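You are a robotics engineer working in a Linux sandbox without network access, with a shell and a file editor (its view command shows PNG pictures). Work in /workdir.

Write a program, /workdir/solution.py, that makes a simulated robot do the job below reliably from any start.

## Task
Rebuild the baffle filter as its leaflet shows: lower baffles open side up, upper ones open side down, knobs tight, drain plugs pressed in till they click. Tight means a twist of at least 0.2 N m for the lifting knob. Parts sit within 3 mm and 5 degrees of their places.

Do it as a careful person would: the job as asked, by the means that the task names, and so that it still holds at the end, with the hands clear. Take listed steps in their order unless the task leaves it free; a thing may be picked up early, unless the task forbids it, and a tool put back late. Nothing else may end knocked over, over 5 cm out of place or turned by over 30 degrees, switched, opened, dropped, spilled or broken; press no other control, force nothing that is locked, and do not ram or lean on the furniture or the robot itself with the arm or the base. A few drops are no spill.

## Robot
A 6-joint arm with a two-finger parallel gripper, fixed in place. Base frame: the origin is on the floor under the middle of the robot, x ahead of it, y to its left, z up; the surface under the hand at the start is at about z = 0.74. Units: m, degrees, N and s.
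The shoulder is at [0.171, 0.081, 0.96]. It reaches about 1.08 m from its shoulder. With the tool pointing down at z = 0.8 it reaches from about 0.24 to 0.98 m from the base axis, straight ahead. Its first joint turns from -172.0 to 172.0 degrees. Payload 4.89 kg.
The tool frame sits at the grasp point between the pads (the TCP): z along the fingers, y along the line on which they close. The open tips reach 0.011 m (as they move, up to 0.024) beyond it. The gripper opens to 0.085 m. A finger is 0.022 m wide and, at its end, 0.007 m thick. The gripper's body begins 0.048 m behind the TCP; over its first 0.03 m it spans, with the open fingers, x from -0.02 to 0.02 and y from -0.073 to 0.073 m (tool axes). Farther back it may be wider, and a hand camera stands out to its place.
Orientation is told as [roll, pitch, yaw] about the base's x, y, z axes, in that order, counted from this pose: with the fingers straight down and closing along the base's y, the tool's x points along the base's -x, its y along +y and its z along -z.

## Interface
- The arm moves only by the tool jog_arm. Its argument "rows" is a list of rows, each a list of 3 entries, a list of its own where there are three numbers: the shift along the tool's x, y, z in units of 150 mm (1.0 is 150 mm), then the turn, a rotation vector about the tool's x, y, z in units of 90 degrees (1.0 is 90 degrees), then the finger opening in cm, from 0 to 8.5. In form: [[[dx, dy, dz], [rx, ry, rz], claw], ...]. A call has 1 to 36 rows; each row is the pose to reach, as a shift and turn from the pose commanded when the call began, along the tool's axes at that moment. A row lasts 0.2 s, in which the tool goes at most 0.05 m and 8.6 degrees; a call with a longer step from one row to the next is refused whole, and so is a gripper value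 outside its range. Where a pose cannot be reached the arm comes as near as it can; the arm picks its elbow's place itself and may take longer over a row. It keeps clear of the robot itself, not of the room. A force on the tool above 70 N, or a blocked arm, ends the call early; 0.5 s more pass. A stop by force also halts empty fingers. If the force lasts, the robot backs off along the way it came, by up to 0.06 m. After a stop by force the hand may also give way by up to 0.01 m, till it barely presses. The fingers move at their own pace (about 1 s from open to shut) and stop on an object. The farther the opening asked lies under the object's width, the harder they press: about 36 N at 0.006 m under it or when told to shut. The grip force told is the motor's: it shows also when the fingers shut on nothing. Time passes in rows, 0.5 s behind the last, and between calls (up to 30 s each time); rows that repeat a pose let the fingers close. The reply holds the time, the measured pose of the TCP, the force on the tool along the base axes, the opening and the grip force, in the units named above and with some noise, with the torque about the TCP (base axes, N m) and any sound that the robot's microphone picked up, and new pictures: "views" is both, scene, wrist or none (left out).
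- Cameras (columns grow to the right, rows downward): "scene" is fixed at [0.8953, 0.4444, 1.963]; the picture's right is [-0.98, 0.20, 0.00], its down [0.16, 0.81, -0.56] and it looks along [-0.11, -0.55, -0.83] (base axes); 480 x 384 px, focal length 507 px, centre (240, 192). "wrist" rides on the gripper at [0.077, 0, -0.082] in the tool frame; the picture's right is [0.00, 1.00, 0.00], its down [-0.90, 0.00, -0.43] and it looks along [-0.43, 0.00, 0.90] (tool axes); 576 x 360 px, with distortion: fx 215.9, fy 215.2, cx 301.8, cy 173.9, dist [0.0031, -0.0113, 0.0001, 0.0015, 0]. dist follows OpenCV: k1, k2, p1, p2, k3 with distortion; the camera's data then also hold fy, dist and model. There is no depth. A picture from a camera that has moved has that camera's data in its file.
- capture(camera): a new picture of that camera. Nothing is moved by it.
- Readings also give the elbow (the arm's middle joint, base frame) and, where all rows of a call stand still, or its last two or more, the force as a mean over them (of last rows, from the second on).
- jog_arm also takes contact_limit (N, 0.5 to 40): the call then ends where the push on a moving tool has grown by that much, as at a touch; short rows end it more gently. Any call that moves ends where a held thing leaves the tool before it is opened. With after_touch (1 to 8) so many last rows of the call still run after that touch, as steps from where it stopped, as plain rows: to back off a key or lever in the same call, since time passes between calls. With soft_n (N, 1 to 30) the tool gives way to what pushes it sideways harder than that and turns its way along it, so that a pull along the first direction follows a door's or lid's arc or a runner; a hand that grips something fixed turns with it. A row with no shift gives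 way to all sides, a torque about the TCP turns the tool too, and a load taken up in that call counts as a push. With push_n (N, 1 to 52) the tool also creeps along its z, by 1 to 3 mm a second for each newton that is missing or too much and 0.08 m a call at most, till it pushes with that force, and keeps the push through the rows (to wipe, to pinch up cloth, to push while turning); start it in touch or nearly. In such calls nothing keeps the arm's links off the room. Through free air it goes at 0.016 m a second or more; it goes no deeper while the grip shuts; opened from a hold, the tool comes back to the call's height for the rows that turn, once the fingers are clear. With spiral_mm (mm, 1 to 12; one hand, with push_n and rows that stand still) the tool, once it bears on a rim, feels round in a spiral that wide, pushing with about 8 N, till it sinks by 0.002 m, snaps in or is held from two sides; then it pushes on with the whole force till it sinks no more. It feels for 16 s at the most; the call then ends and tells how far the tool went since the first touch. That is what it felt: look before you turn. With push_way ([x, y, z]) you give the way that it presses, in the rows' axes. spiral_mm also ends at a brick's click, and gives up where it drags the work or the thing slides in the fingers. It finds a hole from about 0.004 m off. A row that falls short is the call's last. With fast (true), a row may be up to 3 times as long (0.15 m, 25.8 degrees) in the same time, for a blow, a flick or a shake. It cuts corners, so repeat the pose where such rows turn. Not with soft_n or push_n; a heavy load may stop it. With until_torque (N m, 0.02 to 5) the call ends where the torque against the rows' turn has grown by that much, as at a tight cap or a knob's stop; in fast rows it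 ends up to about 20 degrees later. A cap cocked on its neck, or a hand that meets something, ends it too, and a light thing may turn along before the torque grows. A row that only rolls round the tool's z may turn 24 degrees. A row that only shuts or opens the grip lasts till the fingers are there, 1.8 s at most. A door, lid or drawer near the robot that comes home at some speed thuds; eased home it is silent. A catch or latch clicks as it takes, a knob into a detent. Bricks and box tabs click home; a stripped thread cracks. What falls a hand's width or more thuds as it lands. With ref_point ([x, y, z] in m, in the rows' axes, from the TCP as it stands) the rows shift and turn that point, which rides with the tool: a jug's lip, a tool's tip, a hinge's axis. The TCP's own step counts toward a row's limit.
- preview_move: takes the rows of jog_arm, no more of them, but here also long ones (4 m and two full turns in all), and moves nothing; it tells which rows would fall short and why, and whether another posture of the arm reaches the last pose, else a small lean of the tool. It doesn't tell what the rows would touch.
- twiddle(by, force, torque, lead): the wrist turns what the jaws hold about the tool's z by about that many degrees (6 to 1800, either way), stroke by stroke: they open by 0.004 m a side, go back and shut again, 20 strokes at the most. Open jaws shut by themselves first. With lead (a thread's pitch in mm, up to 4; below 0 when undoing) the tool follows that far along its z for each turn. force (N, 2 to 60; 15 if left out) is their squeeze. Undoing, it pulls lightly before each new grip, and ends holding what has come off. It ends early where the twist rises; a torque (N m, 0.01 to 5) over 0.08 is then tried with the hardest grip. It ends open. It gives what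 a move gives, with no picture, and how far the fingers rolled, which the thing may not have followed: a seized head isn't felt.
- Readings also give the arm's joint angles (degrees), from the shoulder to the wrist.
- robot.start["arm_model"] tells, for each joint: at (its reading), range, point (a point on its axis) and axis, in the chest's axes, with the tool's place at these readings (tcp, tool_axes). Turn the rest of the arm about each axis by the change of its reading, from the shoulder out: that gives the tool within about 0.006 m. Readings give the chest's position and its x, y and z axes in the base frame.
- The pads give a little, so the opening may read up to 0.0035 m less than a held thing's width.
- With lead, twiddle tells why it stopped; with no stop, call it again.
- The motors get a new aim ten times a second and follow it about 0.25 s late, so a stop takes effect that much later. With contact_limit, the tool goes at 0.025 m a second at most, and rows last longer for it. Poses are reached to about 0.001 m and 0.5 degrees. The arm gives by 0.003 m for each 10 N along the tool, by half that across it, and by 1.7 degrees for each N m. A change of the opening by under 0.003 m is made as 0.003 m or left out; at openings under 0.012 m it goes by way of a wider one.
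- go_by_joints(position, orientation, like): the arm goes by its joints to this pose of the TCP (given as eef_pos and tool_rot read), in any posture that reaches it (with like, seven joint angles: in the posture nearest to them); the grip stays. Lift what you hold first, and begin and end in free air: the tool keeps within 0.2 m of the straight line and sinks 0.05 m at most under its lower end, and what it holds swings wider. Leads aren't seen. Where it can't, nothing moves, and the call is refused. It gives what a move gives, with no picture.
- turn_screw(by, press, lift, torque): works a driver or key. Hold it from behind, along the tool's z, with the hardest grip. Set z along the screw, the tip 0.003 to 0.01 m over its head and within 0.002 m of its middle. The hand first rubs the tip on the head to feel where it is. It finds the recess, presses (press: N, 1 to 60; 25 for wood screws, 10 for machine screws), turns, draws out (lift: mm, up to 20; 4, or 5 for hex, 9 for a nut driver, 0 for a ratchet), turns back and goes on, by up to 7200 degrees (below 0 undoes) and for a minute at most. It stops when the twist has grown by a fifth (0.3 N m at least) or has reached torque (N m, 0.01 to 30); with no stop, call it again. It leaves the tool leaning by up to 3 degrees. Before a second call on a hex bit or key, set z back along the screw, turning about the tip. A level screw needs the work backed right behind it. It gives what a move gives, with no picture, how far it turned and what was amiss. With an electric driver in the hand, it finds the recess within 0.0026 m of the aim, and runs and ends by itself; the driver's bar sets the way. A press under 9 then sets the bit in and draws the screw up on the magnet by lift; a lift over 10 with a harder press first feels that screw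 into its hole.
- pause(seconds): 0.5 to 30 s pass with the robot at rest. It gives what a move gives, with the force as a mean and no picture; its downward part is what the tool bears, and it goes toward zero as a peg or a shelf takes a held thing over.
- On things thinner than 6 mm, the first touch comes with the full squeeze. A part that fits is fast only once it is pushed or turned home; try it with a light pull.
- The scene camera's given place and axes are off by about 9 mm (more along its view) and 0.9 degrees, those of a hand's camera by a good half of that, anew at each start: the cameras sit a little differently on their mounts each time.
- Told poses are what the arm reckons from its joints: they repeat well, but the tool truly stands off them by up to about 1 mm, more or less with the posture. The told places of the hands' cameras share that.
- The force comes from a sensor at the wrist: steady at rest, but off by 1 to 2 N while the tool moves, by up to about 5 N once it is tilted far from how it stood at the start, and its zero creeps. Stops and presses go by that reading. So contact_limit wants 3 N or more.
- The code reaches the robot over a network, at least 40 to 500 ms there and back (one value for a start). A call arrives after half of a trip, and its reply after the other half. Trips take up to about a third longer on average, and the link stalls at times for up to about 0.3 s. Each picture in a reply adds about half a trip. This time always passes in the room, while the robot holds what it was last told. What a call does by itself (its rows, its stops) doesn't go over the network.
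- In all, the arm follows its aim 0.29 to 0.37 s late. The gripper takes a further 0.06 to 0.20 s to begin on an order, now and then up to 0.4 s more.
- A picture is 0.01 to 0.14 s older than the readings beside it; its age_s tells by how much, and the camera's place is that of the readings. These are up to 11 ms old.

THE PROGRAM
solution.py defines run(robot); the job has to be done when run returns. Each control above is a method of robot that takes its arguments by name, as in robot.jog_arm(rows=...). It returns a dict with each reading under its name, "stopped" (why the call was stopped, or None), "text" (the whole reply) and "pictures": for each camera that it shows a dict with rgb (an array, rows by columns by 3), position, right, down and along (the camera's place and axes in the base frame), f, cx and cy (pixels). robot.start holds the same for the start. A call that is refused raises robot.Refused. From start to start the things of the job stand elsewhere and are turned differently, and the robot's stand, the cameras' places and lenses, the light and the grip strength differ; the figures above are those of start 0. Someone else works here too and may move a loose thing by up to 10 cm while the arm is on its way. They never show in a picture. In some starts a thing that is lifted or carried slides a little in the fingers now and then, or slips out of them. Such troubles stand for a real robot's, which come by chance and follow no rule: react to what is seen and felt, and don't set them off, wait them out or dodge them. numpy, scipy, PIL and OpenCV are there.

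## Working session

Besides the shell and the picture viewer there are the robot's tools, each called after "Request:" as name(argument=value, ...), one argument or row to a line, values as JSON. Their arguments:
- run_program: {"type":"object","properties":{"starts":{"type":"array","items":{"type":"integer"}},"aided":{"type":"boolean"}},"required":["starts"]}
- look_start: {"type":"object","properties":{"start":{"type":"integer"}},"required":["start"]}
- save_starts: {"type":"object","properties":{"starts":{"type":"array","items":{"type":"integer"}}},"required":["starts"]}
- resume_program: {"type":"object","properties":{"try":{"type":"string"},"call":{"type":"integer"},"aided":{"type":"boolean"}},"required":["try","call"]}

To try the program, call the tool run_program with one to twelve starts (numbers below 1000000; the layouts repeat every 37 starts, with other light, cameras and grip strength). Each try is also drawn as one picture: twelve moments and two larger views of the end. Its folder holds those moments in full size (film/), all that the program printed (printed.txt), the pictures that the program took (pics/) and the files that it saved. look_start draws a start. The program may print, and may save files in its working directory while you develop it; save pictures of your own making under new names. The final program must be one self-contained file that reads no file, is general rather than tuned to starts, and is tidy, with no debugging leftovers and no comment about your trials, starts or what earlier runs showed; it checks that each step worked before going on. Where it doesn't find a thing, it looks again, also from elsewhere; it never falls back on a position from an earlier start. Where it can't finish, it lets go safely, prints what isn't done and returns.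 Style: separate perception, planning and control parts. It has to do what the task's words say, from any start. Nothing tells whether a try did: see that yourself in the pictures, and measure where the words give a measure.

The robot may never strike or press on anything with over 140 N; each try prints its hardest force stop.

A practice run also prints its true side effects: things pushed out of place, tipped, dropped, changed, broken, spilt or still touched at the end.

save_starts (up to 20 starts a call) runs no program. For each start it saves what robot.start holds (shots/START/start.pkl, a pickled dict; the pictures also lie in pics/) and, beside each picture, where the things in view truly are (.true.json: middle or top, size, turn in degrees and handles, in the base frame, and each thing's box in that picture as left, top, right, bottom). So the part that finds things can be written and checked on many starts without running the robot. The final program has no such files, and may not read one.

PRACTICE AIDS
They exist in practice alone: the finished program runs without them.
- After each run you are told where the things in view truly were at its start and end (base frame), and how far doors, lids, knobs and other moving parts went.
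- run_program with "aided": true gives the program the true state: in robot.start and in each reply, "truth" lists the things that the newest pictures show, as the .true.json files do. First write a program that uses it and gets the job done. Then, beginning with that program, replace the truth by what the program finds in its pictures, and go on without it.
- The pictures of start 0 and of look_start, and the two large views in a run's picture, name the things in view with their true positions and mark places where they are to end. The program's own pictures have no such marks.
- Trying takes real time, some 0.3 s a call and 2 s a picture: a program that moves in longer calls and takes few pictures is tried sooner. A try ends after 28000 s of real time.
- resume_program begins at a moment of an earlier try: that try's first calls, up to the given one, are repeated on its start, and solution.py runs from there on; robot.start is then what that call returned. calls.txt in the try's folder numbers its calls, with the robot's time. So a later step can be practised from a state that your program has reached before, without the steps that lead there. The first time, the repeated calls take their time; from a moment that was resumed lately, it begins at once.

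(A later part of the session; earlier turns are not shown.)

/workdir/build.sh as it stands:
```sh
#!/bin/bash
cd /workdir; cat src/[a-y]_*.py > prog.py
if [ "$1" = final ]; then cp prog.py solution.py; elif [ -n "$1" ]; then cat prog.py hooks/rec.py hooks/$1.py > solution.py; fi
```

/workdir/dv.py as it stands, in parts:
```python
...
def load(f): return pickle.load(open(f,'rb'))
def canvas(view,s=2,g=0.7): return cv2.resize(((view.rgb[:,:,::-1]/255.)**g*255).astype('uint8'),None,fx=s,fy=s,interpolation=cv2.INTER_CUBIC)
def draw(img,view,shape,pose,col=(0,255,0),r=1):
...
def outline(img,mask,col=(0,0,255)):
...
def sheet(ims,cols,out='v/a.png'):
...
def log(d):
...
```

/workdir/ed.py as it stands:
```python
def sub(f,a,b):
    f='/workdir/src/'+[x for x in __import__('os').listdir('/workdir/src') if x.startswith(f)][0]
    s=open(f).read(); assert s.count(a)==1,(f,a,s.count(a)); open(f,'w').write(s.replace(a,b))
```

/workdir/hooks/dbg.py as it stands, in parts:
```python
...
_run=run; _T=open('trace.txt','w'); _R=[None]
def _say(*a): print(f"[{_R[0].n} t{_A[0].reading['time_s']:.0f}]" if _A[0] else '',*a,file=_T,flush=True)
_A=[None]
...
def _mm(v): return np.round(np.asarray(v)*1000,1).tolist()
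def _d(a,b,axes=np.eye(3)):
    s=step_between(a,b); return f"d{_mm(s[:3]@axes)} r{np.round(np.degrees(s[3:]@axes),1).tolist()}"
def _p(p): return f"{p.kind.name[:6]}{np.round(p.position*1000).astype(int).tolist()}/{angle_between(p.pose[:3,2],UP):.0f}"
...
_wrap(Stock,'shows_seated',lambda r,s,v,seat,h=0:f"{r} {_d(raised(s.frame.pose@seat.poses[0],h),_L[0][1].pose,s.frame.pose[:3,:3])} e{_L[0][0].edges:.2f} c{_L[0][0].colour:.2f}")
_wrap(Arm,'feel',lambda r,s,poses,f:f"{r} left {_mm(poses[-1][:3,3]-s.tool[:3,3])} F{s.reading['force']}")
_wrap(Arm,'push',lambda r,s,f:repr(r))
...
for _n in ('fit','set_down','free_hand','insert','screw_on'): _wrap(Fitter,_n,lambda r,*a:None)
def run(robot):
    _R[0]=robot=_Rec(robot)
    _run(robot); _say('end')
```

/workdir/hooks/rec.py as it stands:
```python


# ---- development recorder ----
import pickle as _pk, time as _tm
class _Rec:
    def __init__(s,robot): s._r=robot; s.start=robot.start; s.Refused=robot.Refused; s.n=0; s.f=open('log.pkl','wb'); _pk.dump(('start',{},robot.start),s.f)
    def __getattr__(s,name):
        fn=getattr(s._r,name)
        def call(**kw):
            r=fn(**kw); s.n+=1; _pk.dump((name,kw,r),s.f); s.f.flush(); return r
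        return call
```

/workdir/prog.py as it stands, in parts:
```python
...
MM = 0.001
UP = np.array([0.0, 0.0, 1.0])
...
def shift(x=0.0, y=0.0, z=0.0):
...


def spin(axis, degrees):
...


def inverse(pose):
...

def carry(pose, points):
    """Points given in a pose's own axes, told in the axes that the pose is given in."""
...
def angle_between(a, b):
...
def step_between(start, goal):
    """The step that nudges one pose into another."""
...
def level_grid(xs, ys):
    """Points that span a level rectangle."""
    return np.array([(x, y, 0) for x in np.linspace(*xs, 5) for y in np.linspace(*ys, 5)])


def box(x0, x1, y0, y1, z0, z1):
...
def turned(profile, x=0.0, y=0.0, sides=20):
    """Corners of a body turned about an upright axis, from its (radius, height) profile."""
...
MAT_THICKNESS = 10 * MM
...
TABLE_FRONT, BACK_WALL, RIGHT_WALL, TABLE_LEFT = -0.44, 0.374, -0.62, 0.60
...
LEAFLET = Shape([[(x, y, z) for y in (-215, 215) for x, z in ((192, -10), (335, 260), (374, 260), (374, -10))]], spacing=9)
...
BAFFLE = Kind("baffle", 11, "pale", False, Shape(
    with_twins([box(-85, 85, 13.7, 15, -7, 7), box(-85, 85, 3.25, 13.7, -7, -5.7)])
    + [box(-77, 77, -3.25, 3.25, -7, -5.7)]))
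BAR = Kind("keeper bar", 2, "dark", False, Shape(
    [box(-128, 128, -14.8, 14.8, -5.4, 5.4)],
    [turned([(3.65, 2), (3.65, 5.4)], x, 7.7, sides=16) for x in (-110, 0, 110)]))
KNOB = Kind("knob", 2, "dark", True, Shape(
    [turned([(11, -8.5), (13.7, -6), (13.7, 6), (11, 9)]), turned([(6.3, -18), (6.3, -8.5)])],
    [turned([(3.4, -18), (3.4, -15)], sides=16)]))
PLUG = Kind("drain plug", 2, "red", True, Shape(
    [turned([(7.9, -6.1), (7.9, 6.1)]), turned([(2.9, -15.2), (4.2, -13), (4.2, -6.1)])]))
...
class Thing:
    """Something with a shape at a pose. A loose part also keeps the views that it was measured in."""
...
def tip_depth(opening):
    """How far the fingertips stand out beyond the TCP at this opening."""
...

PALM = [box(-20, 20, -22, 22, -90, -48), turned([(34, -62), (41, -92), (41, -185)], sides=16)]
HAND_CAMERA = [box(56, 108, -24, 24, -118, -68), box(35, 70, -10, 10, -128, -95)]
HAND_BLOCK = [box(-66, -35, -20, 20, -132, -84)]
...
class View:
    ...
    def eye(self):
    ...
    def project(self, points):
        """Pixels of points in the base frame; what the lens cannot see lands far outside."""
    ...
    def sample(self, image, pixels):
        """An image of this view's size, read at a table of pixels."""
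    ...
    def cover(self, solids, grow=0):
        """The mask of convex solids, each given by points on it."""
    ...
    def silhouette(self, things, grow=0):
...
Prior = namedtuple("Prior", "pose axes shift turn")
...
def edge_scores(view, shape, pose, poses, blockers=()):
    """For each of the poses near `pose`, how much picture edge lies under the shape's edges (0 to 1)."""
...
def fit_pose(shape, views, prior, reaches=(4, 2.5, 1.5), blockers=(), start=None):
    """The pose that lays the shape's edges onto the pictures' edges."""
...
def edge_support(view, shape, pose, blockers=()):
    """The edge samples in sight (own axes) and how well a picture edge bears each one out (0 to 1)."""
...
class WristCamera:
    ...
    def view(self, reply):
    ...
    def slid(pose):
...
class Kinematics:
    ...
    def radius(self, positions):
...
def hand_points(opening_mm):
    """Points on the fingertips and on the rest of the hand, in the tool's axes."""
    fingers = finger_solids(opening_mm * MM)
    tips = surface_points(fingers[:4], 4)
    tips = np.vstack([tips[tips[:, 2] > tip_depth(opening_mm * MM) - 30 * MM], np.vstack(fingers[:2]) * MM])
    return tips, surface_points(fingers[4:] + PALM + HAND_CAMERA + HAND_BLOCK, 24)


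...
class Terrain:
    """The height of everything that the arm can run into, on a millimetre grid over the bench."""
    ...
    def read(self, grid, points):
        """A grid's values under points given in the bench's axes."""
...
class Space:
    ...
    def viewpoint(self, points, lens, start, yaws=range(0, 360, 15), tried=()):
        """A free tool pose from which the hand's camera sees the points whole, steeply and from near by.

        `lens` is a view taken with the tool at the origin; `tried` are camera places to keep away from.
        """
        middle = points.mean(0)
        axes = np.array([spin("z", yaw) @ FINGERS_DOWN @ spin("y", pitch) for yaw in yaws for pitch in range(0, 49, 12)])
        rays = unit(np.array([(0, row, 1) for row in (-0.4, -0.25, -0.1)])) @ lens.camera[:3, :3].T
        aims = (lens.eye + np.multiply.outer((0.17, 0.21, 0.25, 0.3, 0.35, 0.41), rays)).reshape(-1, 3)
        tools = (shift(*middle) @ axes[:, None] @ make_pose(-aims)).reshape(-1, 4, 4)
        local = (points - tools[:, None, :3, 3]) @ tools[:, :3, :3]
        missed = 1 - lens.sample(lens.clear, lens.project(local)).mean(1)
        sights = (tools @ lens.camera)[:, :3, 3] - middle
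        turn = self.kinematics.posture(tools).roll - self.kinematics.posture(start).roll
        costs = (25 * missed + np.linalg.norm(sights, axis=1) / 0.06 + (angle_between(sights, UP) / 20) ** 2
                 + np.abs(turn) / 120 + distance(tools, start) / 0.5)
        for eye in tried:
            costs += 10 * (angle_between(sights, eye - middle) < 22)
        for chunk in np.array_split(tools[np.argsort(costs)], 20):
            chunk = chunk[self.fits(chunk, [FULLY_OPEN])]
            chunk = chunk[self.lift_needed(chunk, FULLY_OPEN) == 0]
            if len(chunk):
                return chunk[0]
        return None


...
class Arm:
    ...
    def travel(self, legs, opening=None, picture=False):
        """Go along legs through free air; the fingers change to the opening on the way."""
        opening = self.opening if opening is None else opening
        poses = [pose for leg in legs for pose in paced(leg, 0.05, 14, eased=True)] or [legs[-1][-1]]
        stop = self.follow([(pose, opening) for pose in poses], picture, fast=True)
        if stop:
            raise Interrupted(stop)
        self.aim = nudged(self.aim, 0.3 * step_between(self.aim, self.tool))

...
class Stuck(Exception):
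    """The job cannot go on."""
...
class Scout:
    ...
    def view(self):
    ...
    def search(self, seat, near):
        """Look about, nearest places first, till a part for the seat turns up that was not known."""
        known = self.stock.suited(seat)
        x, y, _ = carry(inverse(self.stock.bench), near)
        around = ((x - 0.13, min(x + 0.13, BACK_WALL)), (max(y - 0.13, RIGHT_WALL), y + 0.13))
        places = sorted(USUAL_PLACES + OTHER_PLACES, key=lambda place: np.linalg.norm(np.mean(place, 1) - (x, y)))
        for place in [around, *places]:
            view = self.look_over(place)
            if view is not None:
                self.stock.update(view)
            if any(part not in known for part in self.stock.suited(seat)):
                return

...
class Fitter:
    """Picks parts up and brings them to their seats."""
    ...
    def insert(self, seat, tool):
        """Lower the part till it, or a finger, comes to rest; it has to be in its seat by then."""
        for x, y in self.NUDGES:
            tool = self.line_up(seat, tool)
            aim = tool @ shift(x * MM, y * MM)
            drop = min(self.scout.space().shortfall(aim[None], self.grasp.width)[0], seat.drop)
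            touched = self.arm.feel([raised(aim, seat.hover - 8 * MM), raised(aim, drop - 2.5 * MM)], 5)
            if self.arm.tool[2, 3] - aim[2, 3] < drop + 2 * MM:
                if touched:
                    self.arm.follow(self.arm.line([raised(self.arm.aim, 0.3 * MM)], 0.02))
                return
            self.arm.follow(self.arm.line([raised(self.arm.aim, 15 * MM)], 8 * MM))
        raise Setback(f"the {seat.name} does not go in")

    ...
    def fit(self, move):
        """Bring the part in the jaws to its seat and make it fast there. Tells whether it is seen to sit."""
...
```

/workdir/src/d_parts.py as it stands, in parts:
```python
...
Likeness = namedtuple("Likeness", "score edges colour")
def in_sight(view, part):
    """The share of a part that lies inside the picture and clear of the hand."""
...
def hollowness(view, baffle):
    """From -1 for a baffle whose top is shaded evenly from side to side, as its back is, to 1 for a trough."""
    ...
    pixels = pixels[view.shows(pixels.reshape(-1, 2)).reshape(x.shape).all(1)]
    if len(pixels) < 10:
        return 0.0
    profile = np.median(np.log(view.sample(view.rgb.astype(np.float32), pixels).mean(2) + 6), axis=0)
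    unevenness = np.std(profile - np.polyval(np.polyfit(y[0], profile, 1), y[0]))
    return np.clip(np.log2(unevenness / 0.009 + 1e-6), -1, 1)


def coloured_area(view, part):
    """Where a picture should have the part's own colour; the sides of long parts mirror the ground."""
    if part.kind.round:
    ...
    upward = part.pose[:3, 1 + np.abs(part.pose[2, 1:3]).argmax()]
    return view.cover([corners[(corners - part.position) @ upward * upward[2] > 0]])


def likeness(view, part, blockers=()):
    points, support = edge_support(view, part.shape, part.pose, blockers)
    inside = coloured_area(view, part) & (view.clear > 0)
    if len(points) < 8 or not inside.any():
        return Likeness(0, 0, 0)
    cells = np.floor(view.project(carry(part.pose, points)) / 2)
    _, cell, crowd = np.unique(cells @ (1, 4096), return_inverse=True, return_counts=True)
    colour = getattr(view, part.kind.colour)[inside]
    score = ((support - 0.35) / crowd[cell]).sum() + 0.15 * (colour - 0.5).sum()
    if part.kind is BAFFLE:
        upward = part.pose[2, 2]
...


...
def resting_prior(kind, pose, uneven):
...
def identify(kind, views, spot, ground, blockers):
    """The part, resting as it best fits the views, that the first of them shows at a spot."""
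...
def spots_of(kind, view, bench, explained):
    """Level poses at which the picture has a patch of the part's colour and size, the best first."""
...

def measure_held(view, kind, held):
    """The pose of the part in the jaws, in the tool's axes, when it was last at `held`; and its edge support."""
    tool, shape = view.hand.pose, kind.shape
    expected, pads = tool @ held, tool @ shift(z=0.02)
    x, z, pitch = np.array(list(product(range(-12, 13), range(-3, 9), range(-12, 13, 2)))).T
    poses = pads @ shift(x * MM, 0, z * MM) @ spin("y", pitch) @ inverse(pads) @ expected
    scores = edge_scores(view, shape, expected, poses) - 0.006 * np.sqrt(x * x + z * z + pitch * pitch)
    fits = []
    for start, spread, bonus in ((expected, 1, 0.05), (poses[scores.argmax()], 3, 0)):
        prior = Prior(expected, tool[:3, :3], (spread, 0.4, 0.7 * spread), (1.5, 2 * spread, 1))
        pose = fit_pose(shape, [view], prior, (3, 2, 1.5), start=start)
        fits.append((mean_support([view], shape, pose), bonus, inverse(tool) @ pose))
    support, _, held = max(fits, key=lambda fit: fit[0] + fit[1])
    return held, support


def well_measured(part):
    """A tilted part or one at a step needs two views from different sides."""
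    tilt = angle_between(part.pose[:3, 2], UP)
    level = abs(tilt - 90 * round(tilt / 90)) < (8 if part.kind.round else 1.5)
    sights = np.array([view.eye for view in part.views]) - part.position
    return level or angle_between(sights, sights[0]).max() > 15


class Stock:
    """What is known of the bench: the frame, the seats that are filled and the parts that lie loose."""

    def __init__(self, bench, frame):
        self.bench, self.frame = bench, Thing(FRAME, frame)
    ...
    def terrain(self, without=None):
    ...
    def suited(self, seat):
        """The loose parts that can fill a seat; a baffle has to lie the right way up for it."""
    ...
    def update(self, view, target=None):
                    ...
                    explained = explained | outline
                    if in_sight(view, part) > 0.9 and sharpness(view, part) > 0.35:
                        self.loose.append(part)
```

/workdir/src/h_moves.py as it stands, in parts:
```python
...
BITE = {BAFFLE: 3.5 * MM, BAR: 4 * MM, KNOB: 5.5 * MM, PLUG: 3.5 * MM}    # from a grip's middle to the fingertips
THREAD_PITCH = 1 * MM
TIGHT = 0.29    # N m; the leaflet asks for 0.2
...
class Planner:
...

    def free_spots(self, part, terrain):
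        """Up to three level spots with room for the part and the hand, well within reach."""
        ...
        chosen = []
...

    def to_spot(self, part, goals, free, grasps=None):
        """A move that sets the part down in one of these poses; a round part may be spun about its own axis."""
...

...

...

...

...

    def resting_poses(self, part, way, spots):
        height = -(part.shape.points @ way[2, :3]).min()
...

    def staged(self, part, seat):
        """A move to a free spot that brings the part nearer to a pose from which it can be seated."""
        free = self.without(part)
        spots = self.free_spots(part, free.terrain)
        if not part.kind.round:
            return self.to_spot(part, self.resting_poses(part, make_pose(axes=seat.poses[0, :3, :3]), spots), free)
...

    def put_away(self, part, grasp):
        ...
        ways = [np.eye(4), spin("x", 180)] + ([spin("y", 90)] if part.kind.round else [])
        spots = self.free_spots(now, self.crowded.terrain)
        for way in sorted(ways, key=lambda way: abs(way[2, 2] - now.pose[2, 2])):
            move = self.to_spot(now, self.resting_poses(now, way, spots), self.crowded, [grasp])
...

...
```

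View /workdir/v/a.png

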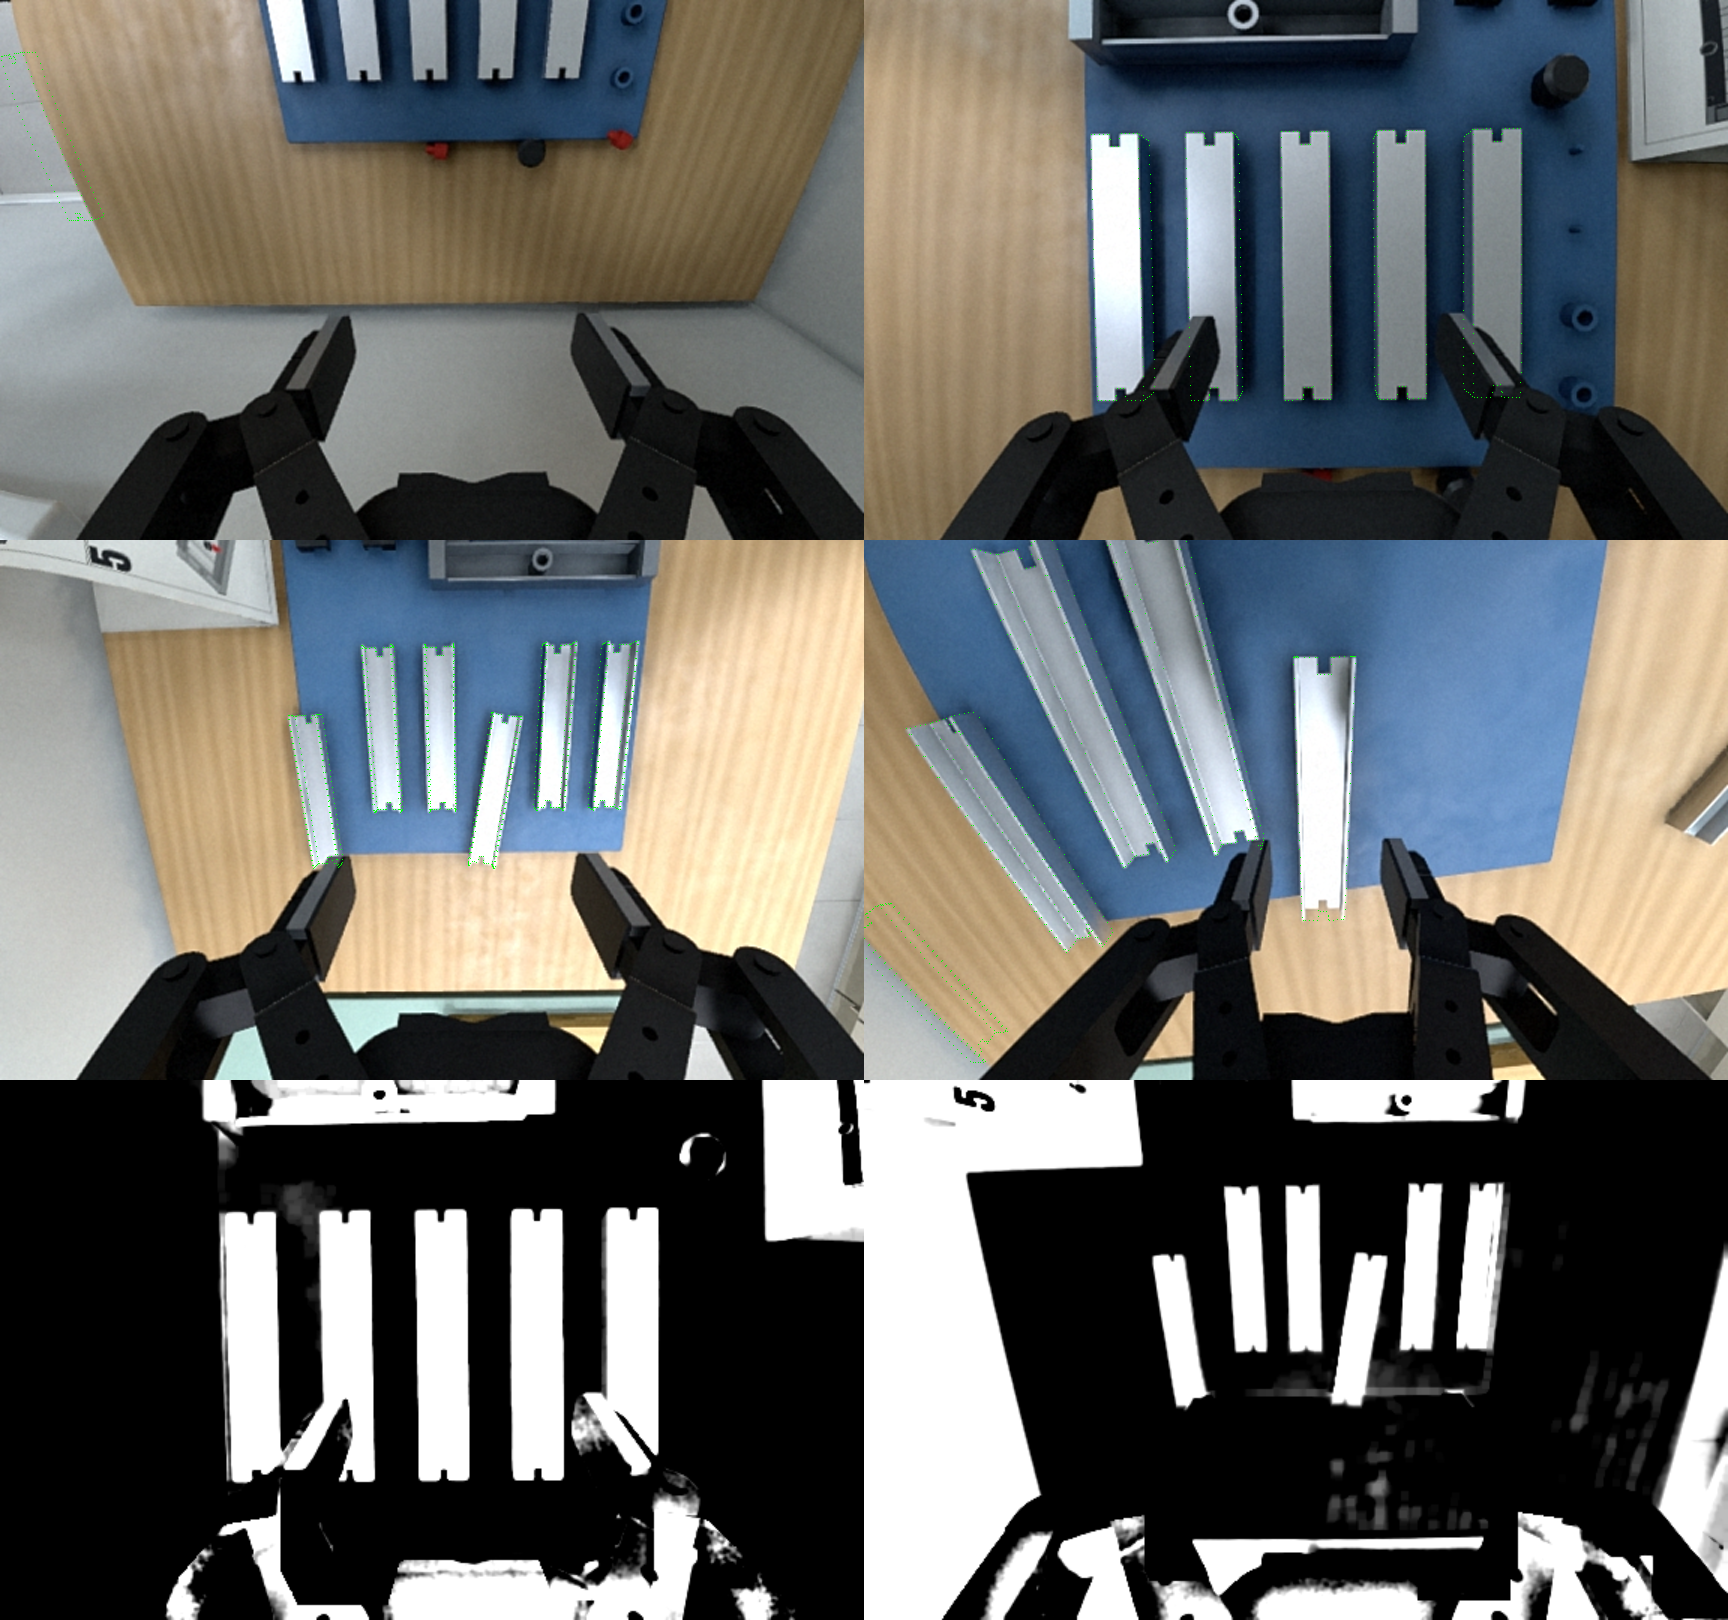

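```bash
cd /workdir && export OMP_NUM_THREADS=1 OPENBLAS_NUM_THREADS=1 && python3 - <<'EOF'
from ed import sub
sub('a_','for x in np.linspace(*xs, 5) for y in np.linspace(*ys, 5)','for x in np.linspace(*xs, 11) for y in np.linspace(*ys, 11)')
sub('g_','costs = (25 * missed','costs = (40 * missed')
sub('d_','''    if len(pixels) < 10:
        return 0.0
    profile = np.median(np.log(view.sample(view.rgb.astype(np.float32), pixels).mean(2) + 6), axis=0)
''','''    light = view.sample(view.rgb.astype(np.float32), pixels).mean(2) if len(pixels) else np.zeros((0, 1))
    light = light[np.median(light, axis=1) < 235]
    if len(light) < 8:
        return 0.0
    profile = np.median(np.log(light + 6), axis=0)
''')
sub('d_','if in_sight(view, part) > 0.9 and sharpness','if in_sight(view, part) > (0.9 if kind.round else 0.65) and sharpness')
s=open('src/d_parts.py').read()
a=s.index('def measure_held'); b=s.index('def well_measured')
s=s[:a]+'''def measure_held(view, kind, held):
    """The pose of the part in the jaws, in the tool's axes, when it was last at `held`; and its edge support."""
    tool, shape = view.hand.pose, kind.shape
    pads = tool @ shift(z=0.02)

    def best(pose, xs=(0,), ys=(0,), zs=(0,), pitches=(0,), yaws=(0,)):
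        x, y, z, pitch, yaw = np.array(list(product(xs, ys, zs, pitches, yaws))).T
        poses = pads @ shift(x * MM, y * MM, z * MM) @ spin("y", pitch) @ spin("z", yaw) @ inverse(pads) @ pose
        return poses[edge_scores(view, shape, pose, poses).argmax()]

    def fitted(start, doubt):
        start = best(start, ys=np.arange(-1.5, 1.6, 0.25), yaws=[0] if kind.round else np.arange(-1, 1.1, 0.25))
        prior = Prior(start, tool[:3, :3], (1, 0.3, 0.5), (0.5, 1.5, 0.3))
        pose = fit_pose(shape, [view], prior, (2.5, 1.5, 1.5))
        return evenly_supported(view, shape, pose) - doubt, pose

    fits = [fitted(tool @ held, 0)]
    near = best(fits[0][1], xs=range(-10, 11), zs=range(-2, 9), pitches=range(-14, 15, 2))
    fits.append(fitted(near, 0.06))
    if not kind.round and max(fits[0][0], fits[1][0]) < 0.55:
        for middle in range(-90, 91, 20):
            far = best(pads @ shift(middle * MM) @ inverse(pads) @ fits[0][1], xs=range(-10, 11), pitches=range(-6, 7))
            fits.append(fitted(far, 0.08))
    support, pose = max(fits, key=lambda fit: fit[0])
    return inverse(tool) @ pose, support


'''+s[b:]
a=s.index('def measure_held')
s=s[:a]+'''def evenly_supported(view, shape, pose):
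    """Edge support in which the ends of a part count as much as its middle."""
    points, support = edge_support(view, shape, pose)
    ends = np.abs(points[:, 0]) > shape.size[0] / 2 - 9 * MM
    return np.mean([support[group].sum() / (group.sum() + 2) for group in (ends, ~ends)])


'''+s[a:]
open('src/d_parts.py','w').write(s)

s=open('src/h_moves.py').read()
a=s.index('    def free_spots'); b=s.index('    def to_spot')
s=s[:a]+'''    def resting_poses(self, part, way, terrain):
        """Poses, lying that way, on up to three level spots with room for the part and the hand."""
        grid = np.mgrid[TABLE_FRONT:BACK_WALL:0.02, RIGHT_WALL:TABLE_LEFT:0.02, 0:1].reshape(3, -1).T
        grid[:, 2] = terrain.read(terrain.heights, grid)
        turns, length = spin("z", range(0, 360, 30)), 0 if part.kind.round else part.shape.size[0]
        spine = np.multiply.outer(np.linspace(-length / 2, length / 2, 7), turns[:, :3, 0])
        room = terrain.read(terrain.room_around, grid[:, None, None] + spine).min(1) - (0.04 if part.kind.round else 0.028)
        spots = carry(terrain.bench, grid)
        costs = (np.linalg.norm(spots - part.position, axis=1) / 0.25 - np.minimum(room.max(1), 0.05) / 0.015
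                 + (np.abs(self.kinematics.radius(spots) - 0.62) / 0.13) ** 2 - 2 * grid[:, 2] / MAT_THICKNESS)
        chosen = []
        for i in np.argsort(costs):
            if len(chosen) < 3 and room[i].max() > 0 and all(np.linalg.norm(grid[i] - grid[j]) > 0.12 for j in chosen):
                chosen.append(i)
        height = -(part.shape.points @ way[2, :3]).min()
        return [terrain.bench @ shift(*grid[i] + UP * height) @ turn @ way for i in chosen for turn in turns[room[i] > 0]]

'''+s[b:]
a=s.index('    def resting_poses(self, part, way, spots)'); b=s.index('    def staged')
s=s[:a]+s[b:]
s=s.replace("        spots = self.free_spots(part, free.terrain)\n","").replace(", spots)",", free.terrain)")
s=s.replace("        spots = self.free_spots(now, self.crowded.terrain)\n","").replace("self.resting_poses(now, way, free.terrain)","self.resting_poses(now, way, self.crowded.terrain)")
open('src/h_moves.py','w').write(s)
sub('m_','0.3 * step_between(self.aim, self.tool))','step_between(self.aim, self.tool) * (0.8, 0.8, 0.8, 0.3, 0.3, 0.3))')
sub('t_','''        known = self.stock.suited(seat)
''','''        known = self.stock.suited(seat)
        for part in self.stock.loose:
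            if part.kind is seat.kind:
                part.views = ()
''')
sub('d_','''    sights = np.array([view.eye for view in part.views]) - part.position
''','''    sights = np.array([view.eye for view in part.views] or [UP]) - part.position
''')
sub('t_','< drop + 2 * MM:','< drop + PLAY[seat.kind]:')
sub('h_','THREAD_PITCH =','PLAY = {BAFFLE: 3.5 * MM, BAR: 5 * MM, KNOB: 3 * MM, PLUG: 1.5 * MM}    # a part that stops higher has missed its seat\nTHREAD_PITCH =')
EOF
./build.sh; cat > tq.py <<'EOF'
from dv import *
cam,bench,fr,R=load('v/r11.pkl'); st=Stock(bench,fr); ims=[]; g=Terrain(bench,st.assembly)
held=shift(-0.01,0,tip_depth(.03))@spin('x',180)
for i in (9,12,13,16,18,22,23,27):
    R[i]['gripper_width']=.03; v=cam.view(R[i]); t=time.time()
    h,s=measure_held(v,BAFFLE,held); print(i,np.round(step_between(held,h)*(1000,1000,1000,57,57,57),1),round(s,2),round(time.time()-t,1))
for i in (19,20,21):
    R[i]['gripper_width']=.046; v=cam.view(R[i]); ex=v.silhouette([Thing(LEAFLET,bench),st.frame],1)
    for spot in spots_of(BAFFLE,v,bench,ex):
        p=identify(BAFFLE,[v],spot,g,st.assembly); l=likeness(v,p,st.assembly)
        q=Thing(p.shape,fit_pose(p.shape,[v],resting_prior(BAFFLE,p.pose@spin('x',180),False),(3,2,1.5)),BAFFLE)
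        print(i,np.round(p.position*1000),round(angle_between(p.pose[:3,2],UP)),np.round(l,2),np.round(likeness(v,q),2),'hollow',round(hollowness(v,p),2))
EOF
python3 tq.py; python3 tp.py 2 8 24
```

```text
9 [ 0.3  0.2  0.1  0.2 -0.6 -0. ] 0.63 0.1
12 [ 0.4  0.2  0.   0.2 -0.8 -0. ] 0.61 0.1
13 [ 0.5  0.2  0.1  0.2 -0.7 -0. ] 0.62 0.1
16 [ 0.3  0.   0.1  0.1 -1.6  0.4] 0.65 0.1
18 [ 0.   0.1  0.1  0.1 -1.3  0.3] 0.68 0.1
22 [ 3.5  0.1 -2.5  0.  -1.7  0.5] 0.48 0.2
23 [-10.9  -1.   -2.1  -0.1  -6.9  -1.4] 0.44 0.2
27 [ 5.3 -2.9 -0.2  0.   0.8 -0.1] 0.46 0.2
19 [366. 507. 747.] 180 [454.82   0.83   0.94] [474.5    0.68   0.94] hollow 0.0
19 [706. 515. 757.] 180 [124.66   0.34   0.95] [126.15   0.26   0.94] hollow 0.37
19 [757. 470. 757.] 180 [115.89   0.32   0.92] [97.41  0.28  0.93] hollow -0.34
20 [658. 513. 758.] 1 [480.98   0.71   0.94] [468.51   0.8    0.95] hollow 0.0
20 [775. 447. 757.] 0 [673.56   0.75   0.94] [584.71   0.73   0.94] hollow 1.0
20 [851. 512. 757.] 1 [437.18   0.69   0.96] [379.69   0.77   0.96] hollow 1.0
20 [715. 447. 757.] 0 [684.28   0.7    0.99] [625.     0.88   0.99] hollow 1.0
20 [1016.  636.  755.] 90 [5.45 0.28 0.88] [8.56 0.3  0.81] hollow 1.0
21 [714. 447. 757.] 180 [470.45   0.78   0.96] [489.58   0.68   0.96] hollow 0.0
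21 [775. 447. 757.] 0 [439.7    0.78   0.98] [373.26   0.83   0.98] hollow 1.0
21 [852. 513. 757.] 2 [282.11   0.74   0.99] [210.46   0.66   0.99] hollow 1.0
2: ..... ba[S 33>33 w1+16] ......... KN[S 15>16 w27+16] KN[S 48>42 w27+16] . dr[60>30 w16+16] - 2s max 0.3
8: .............. KN[S 57>33 w27+16] KN[S 48>42 w27+16] . dr[S 0>0 w16+16] dr[60>30 w16+16] - 3s max 1.0
24: ..... ba[S 29>33 w30+16] ......... KN[S 12>12 w27+16] . dr[S 24>0 w21+16] dr[60>30 w16+16] - 2s max 0.7
```

```bash
cd /workdir && export OMP_NUM_THREADS=1 OPENBLAS_NUM_THREADS=1 && cat > tq.py <<'EOF'
from dv import *
cam,bench,fr,R=load('v/r11.pkl'); ims=[]
held=shift(-0.01,0,tip_depth(.03))@spin('x',180)
for i in (22,23):
    R[i]['gripper_width']=.03; v=cam.view(R[i]); t=v.hand.pose
    h,s=measure_held(v,BAFFLE,held)
    sc=[(round(evenly_supported(v,BAFFLE.shape,t@shift(x*MM,0.0004)@held),2),x) for x in range(-70,-45)]; print(sorted(sc)[-3:])
    for hh in (h,shift(max(sc)[1]*MM,0.0004)@held):
        im=canvas(v,3); draw(im,v,BAFFLE.shape,t@hh,r=1); outline(im,v.clear>0); ims.append(im[180:1060,720:1140])
sheet(ims,4)
EOF
python3 tq.py
```

```text
[(np.float64(0.52), -58), (np.float64(0.55), -56), (np.float64(0.56), -57)]
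[(np.float64(0.44), -56), (np.float64(0.47), -58), (np.float64(0.57), -57)]
```

View /workdir/v/a.png

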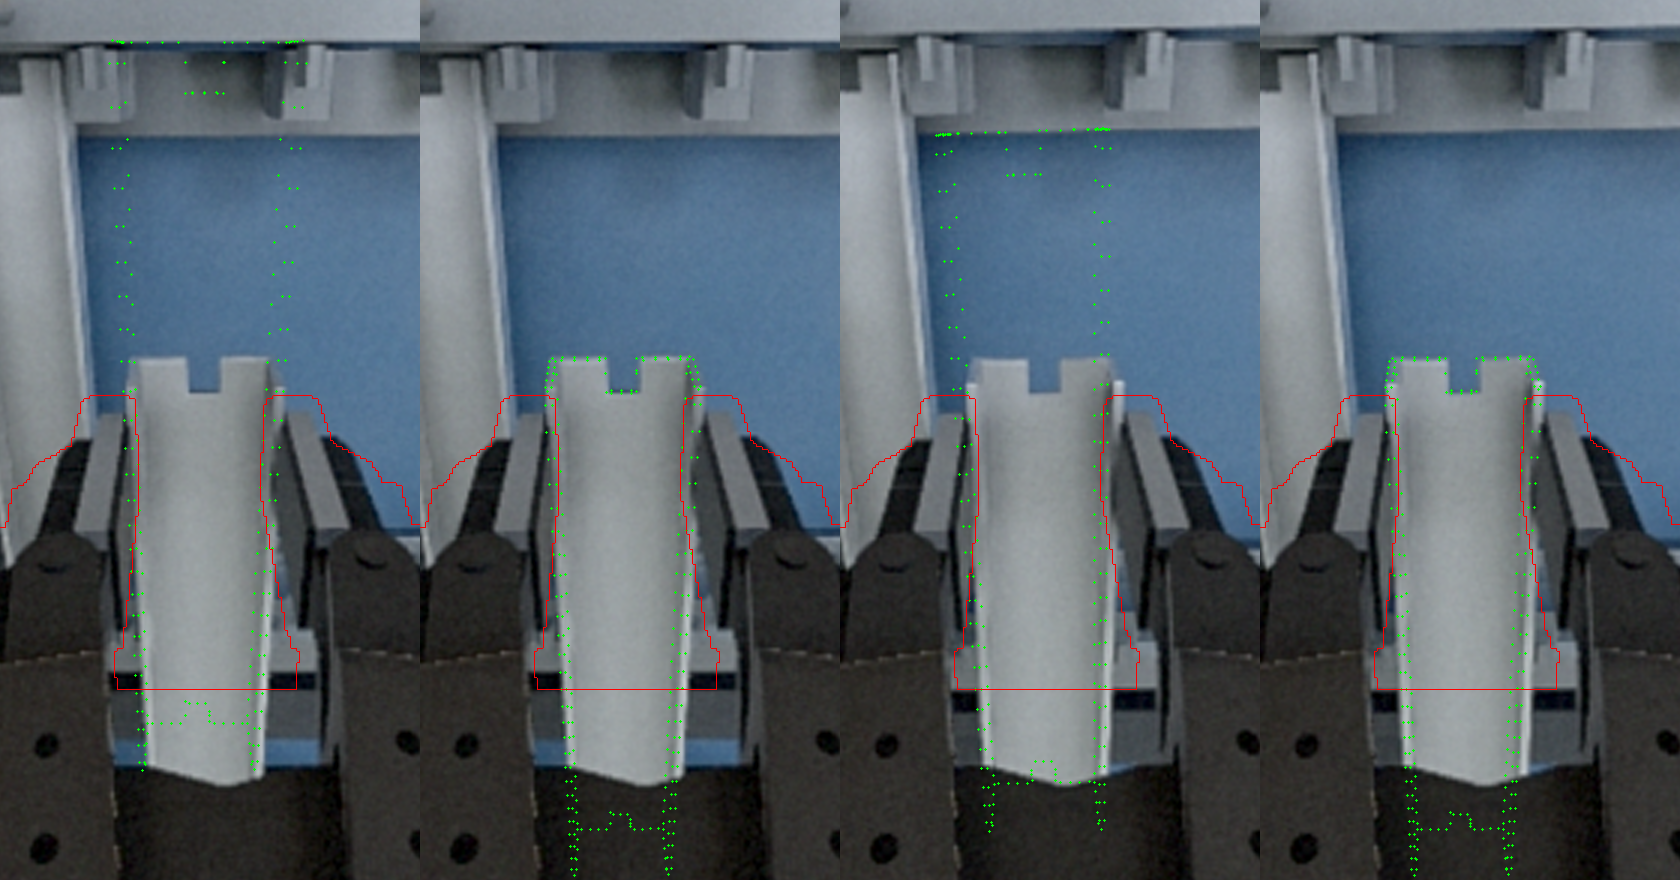

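```bash
cd /workdir && export OMP_NUM_THREADS=1 OPENBLAS_NUM_THREADS=1 && python3 - <<'EOF'
from ed import sub
sub('a_','''PALM = [box(-20, 20, -22, 22, -90, -48), turned([(34, -62), (41, -92), (41, -185)], sides=16)]
''','''PALM = [turned([(34, -62), (41, -92), (41, -185)], sides=16)]
KNUCKLES = [box(-20, 20, -22, 22, -90, -48)]
''')
sub('g_','fingers[4:] + PALM +','fingers[4:] + PALM + KNUCKLES +')
sub('d_','''    points, support = edge_support(view, part.shape, part.pose, blockers)
    inside = coloured_area(view, part) & (view.clear > 0)
    if len(points) < 8 or not inside.any():
        return Likeness(0, 0, 0)
    cells = np.floor(view.project(carry(part.pose, points)) / 2)
    _, cell, crowd = np.unique(cells @ (1, 4096), return_inverse=True, return_counts=True)
    colour = getattr(view, part.kind.colour)[inside]
    score = ((support - 0.35) / crowd[cell]).sum() + 0.15 * (colour - 0.5).sum()
''','''    points, support = edge_support(view, part.shape, part.pose, blockers)
    inside = coloured_area(view, part) & (view.clear > 0)
    if len(points) < 8 or not inside.any():
        return Likeness(0, 0, 0)
    colour = getattr(view, part.kind.colour)[inside]
    score = (support - 0.35) @ spread_out(view, carry(part.pose, points)) + 0.15 * (colour - 0.5).sum()
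''')
sub('d_','''def likeness(''','''def spread_out(view, points):
    """Weights by which points that fall on one spot of the picture count only once."""
    _, cell, crowd = np.unique(np.floor(view.project(points) / 2) @ (1, 4096), return_inverse=True, return_counts=True)
    return 1 / crowd[cell]


def likeness(''')
sub('d_','''    return view.cover([corners[(corners - part.position) @ upward * upward[2] > 0]])''',
'''    return view.cover([corners[(corners - part.position) @ upward * upward[2] > 0]]) & view.silhouette([part])''')
s=open('src/d_parts.py').read()
a=s.index('def evenly_supported'); b=s.index('def measure_held')
s=s[:a]+'''def held_support(view, kind, pose):
    """How well a view bears out a part in the jaws: its edges, the ends as much as the middle, and its colour."""
    points, support = edge_support(view, kind.shape, pose)
    weights = spread_out(view, carry(pose, points))
    ends = np.abs(points[:, 0]) > kind.shape.size[0] / 2 - 9 * MM
    groups = [weights] if kind.round else [weights * ends, weights * ~ends]
    colour = getattr(view, kind.colour)[view.silhouette([Thing(kind.shape, pose)]) & (view.clear > 0)]
    return np.mean([support @ group / (group.sum() + 2) for group in groups]) * (0.5 + colour.sum() / (2 * colour.size + 1))


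'''+s[b:]
s=s.replace('evenly_supported(view, shape, pose)','held_support(view, kind, pose)')
open('src/d_parts.py','w').write(s)
EOF
./build.sh; cat > tq.py <<'EOF'
from dv import *
cam,bench,fr,R=load('v/r11.pkl'); st=Stock(bench,fr); ims=[]; g=Terrain(bench,st.assembly)
held=shift(-0.01,0,tip_depth(.03))@spin('x',180)
for i in (9,12,13,16,18,22,23,27):
    R[i]['gripper_width']=.03; v=cam.view(R[i]); t=time.time()
    h,s=measure_held(v,BAFFLE,held); print(i,np.round(step_between(held,h)*(1000,1000,1000,57,57,57),1),round(s,2),round(time.time()-t,1))
    if i in (9,23):
        im=canvas(v,2); draw(im,v,BAFFLE.shape,v.hand.pose@h,r=1); outline(im,v.clear>0); ims.append(im[100:,350:900])
for i in (19,20,21):
    R[i]['gripper_width']=.046; v=cam.view(R[i]); ex=v.silhouette([Thing(LEAFLET,bench),st.frame],1)
    for spot in list(spots_of(BAFFLE,v,bench,ex))[:1]:
        p=identify(BAFFLE,[v],spot,g,st.assembly); l=likeness(v,p,st.assembly)
        q=Thing(p.shape,fit_pose(p.shape,[v],resting_prior(BAFFLE,p.pose@spin('x',180),False),(3,2,1.5)),BAFFLE)
        print(i,np.round(p.position*1000),round(angle_between(p.pose[:3,2],UP)),np.round(l,2),np.round(likeness(v,q),2),'hollow',round(hollowness(v,p),2))
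v=cam.view(R[5]); im=canvas(v,2); outline(im,v.clear>0); ims.append(im[100:,200:1000]); sheet(ims,3)
EOF
python3 tq.py; cat t4.py
```

```text
9 [ 0.3  0.5  0.3  0.1 -0.4 -0.3] 0.63 0.1
12 [ 0.4  0.6  0.2  0.2 -0.3 -0.3] 0.64 0.2
13 [ 0.4  1.1  0.1  0.1  0.  -0.5] 0.62 0.2
16 [ 0.3  0.7  0.3  0.2 -0.8 -0.1] 0.58 0.2
18 [-0.   0.3  0.2  0.1 -0.5 -0.1] 0.57 0.1
22 [-57.2  -0.1  -2.2  -0.2  -2.6   0.5] 0.49 0.2
23 [-57.8   0.4  -5.3  -0.1  -6.3  -0.3] 0.43 0.2
27 [-57.7  -1.2  -5.2   0.1  -5.2   1.3] 0.45 0.2
19 [366. 507. 747.] 180 [460.63   0.83   0.96] [492.46   0.68   0.99] hollow 0.0
20 [658. 513. 758.] 1 [496.2    0.71   0.98] [474.19   0.8    0.96] hollow 0.0
21 [714. 447. 757.] 180 [477.35   0.78   0.97] [503.17   0.68   0.99] hollow 0.0
from dv import *
from t import err
def one(n):
    cam,bench,fr,V,T=dataset(n); st=Stock(bench,fr); o=[]
    for i,v in enumerate(V):
        ex=v.silhouette([st.frame,Thing(LEAFLET,bench)],1); spots=list(spots_of(BAFFLE,v,bench,ex))
        for t in T:
            if t['name']!='baffle': continue
            tp=Thing(BAFFLE.shape,make_pose(t['centre'])@spin('z',t['yaw']+90)@spin('x',180*(t['tilt']>90)),BAFFLE)
            if in_sight(v,tp)<0.93 or sharpness(v,tp)<0.35: continue
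            sp=min(spots,key=lambda s:distance(s,tp.pose),default=None); ob=angle_between(v.eye-tp.position,UP)
            if sp is None or distance(sp,tp.pose)>0.04: o.append((n,i,ob,None,None,t,None)); continue
            p=identify(BAFFLE,[v],sp,st.ground,[st.frame]); l=likeness(v,p,[st.frame]); e,a,b=err(p,T)
            im=None
            if np.linalg.norm(e)>3.6 or abs(a-b)>8 or not plausible(l):
                im=canvas(v,2); draw(im,v,p.shape,p.pose,r=0); im=crop(im,v,p.position,90); cv2.putText(im,f'{n[9:]} v{i} {a:.0f}/{b} {np.round(e)} e{l.edges:.2f} c{l.colour:.2f}',(3,14),0,.45,(0,0,255),1)
            o.append((n,i,ob,l,(e,a,b),t,im))
    return o
if __name__=='__main__':
    from multiprocessing import Pool
    cv2.setNumThreads(1); R=sum(Pool(2).map(one,SETS),[])
    print(len(R),'no spot',[(r[0][9:],r[1],round(r[2])) for r in R if r[3] is None])
    bad=[r for r in R if r[6] is not None]; print('bad',len(bad),[round(r[2]) for r in bad])
    good=[r for r in R if r[3] and r[6] is None]; print('edges',np.percentile([r[3].edges for r in good],[0,5,25,50]),'colour',np.percentile([r[3].colour for r in good],[0,5,25,50]))
    if bad: sheet([r[6] for r in bad][:15],5)
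```

View /workdir/v/a.png

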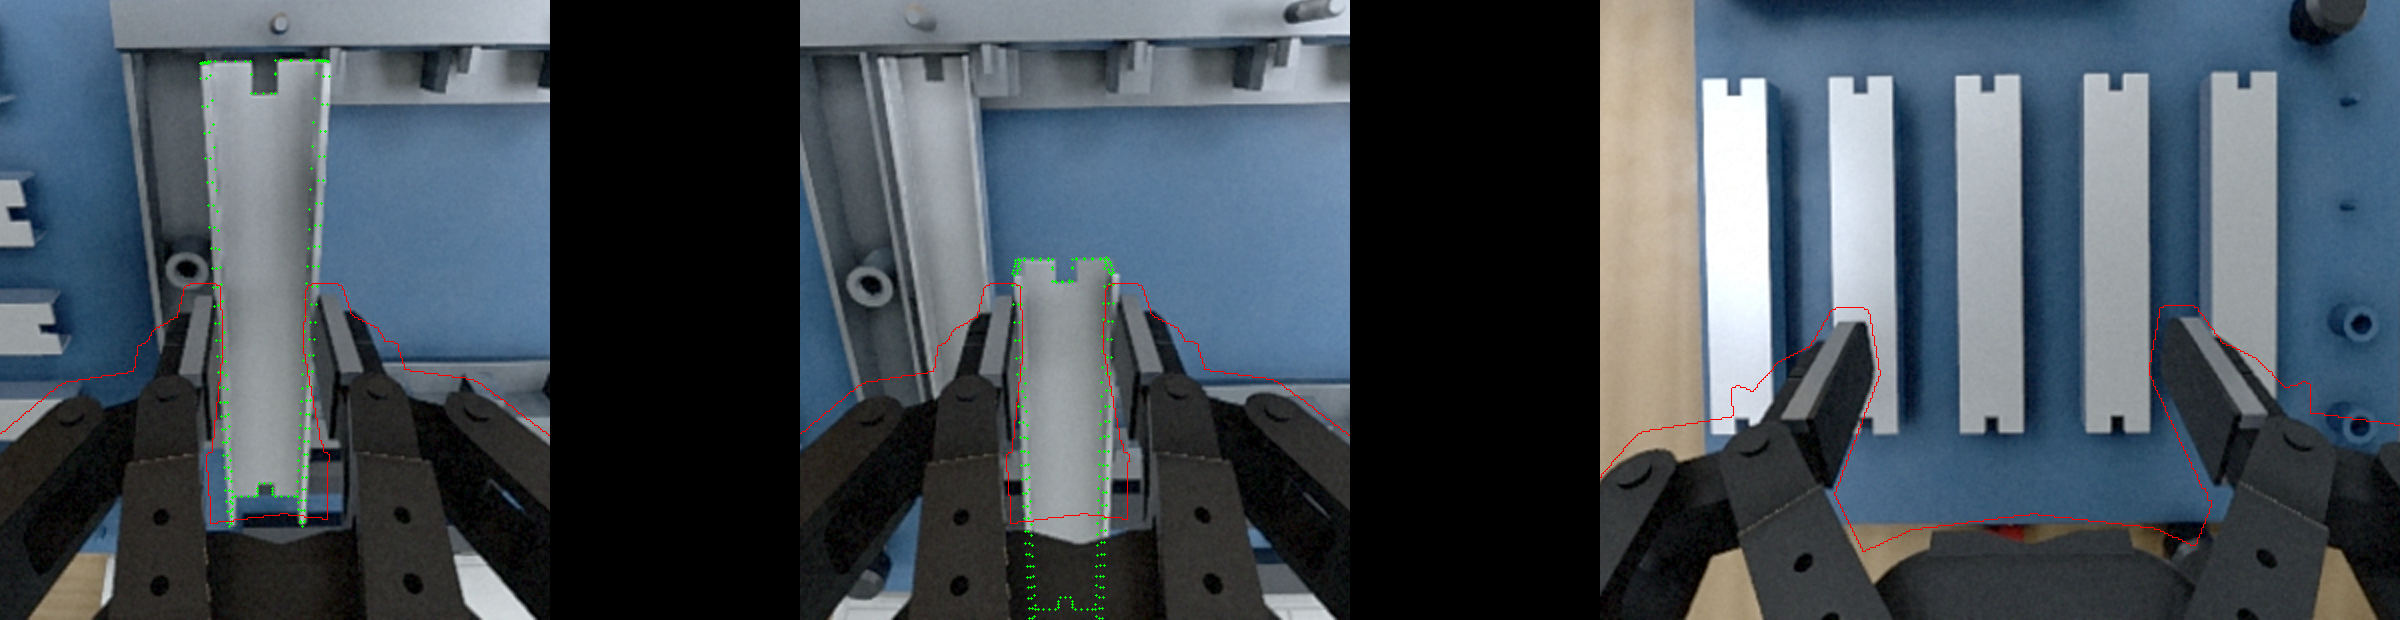

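```bash
cd /workdir && export OMP_NUM_THREADS=1 OPENBLAS_NUM_THREADS=1 && sed -i 's/st.ground/Terrain(bench,[st.frame])/' t4.py && python3 t4.py && python3 - <<'EOF'
from ed import sub
sub('d_','''    fits = [fit_pose(shape, views, resting_prior(kind, pose, uneven), (3, 2, 1.5), blockers) for pose in guesses]
    return''','''
    def fitted(pose):
        return fit_pose(shape, views, resting_prior(kind, pose, uneven), (3, 2, 1.5), blockers)

    fits = best(map(fitted, guesses), 1, views)
    if kind is BAFFLE:
        fits += [fitted(start) for pose in (fits[0], fits[0] @ spin("x", 180)) for start in (pose, slid(pose))]
    return''')
EOF
./build.sh; python3 t4.py; python3 tq.py | tail -3
```

```text
156 no spot []
bad 4 [33, 35, 24, 50]
edges [0.4522 0.5188 0.6427 0.7088] colour [0.9111 0.9615 0.9874 0.9921]
156 no spot []
bad 4 [33, 35, 24, 50]
edges [0.4539 0.5195 0.6612 0.7147] colour [0.9123 0.9632 0.9867 0.9918]
19 [366. 507. 747.] 0 [492.46   0.68   0.99] [460.92   0.83   0.96] hollow 0.0
20 [658. 513. 758.] 2 [499.3    0.72   0.98] [474.55   0.8    0.96] hollow 0.0
21 [715. 447. 757.] 0 [503.17   0.68   0.99] [477.36   0.78   0.97] hollow 0.0
```

```bash
cd /workdir && python3 - <<'EOF'
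s=open('hooks/dbg.py').read()
s=s.replace('''def run(robot):''','''_fh=Fitter.free_hand; _N=[0]
def _free(s):
    _N[0]+=1
    if _N[0]>5: raise Stuck('dev limit')
    return _fh(s)
Fitter.free_hand=_free
def run(robot):''')
s=s.replace('''f"[{_R[0].n} t{_A[0].reading['time_s']:.0f}]"''','''f"{_R[0].n}/{_A[0].reading['time_s']:.0f}"''')
s=s.replace('''def _d(a,b,axes=np.eye(3)):
    s=step_between(a,b); return f"d{_mm(s[:3]@axes)} r{np.round(np.degrees(s[3:]@axes),1).tolist()}"''','''def _v(v): return ','.join(f'{x:.1f}'.replace('-0.0','0').replace('0.0','0') if abs(x)<.05 else f'{x:.1f}' for x in v)
def _d(a,b,axes=np.eye(3)):
    s=step_between(a,b); return f"d {_v(s[:3]@axes*1000)} r {_v(np.degrees(s[3:]@axes))}"''')
s=s.replace('''left {_mm(poses[-1][:3,3]-s.tool[:3,3])} F{s.reading['force']}''','''left {_v((poses[-1][:3,3]-s.tool[:3,3])*1000)} F {_v(s.reading['force'])}''')
open('hooks/dbg.py','w').write(s)
EOF
./build.sh dbg
```

```text
(no output)
```

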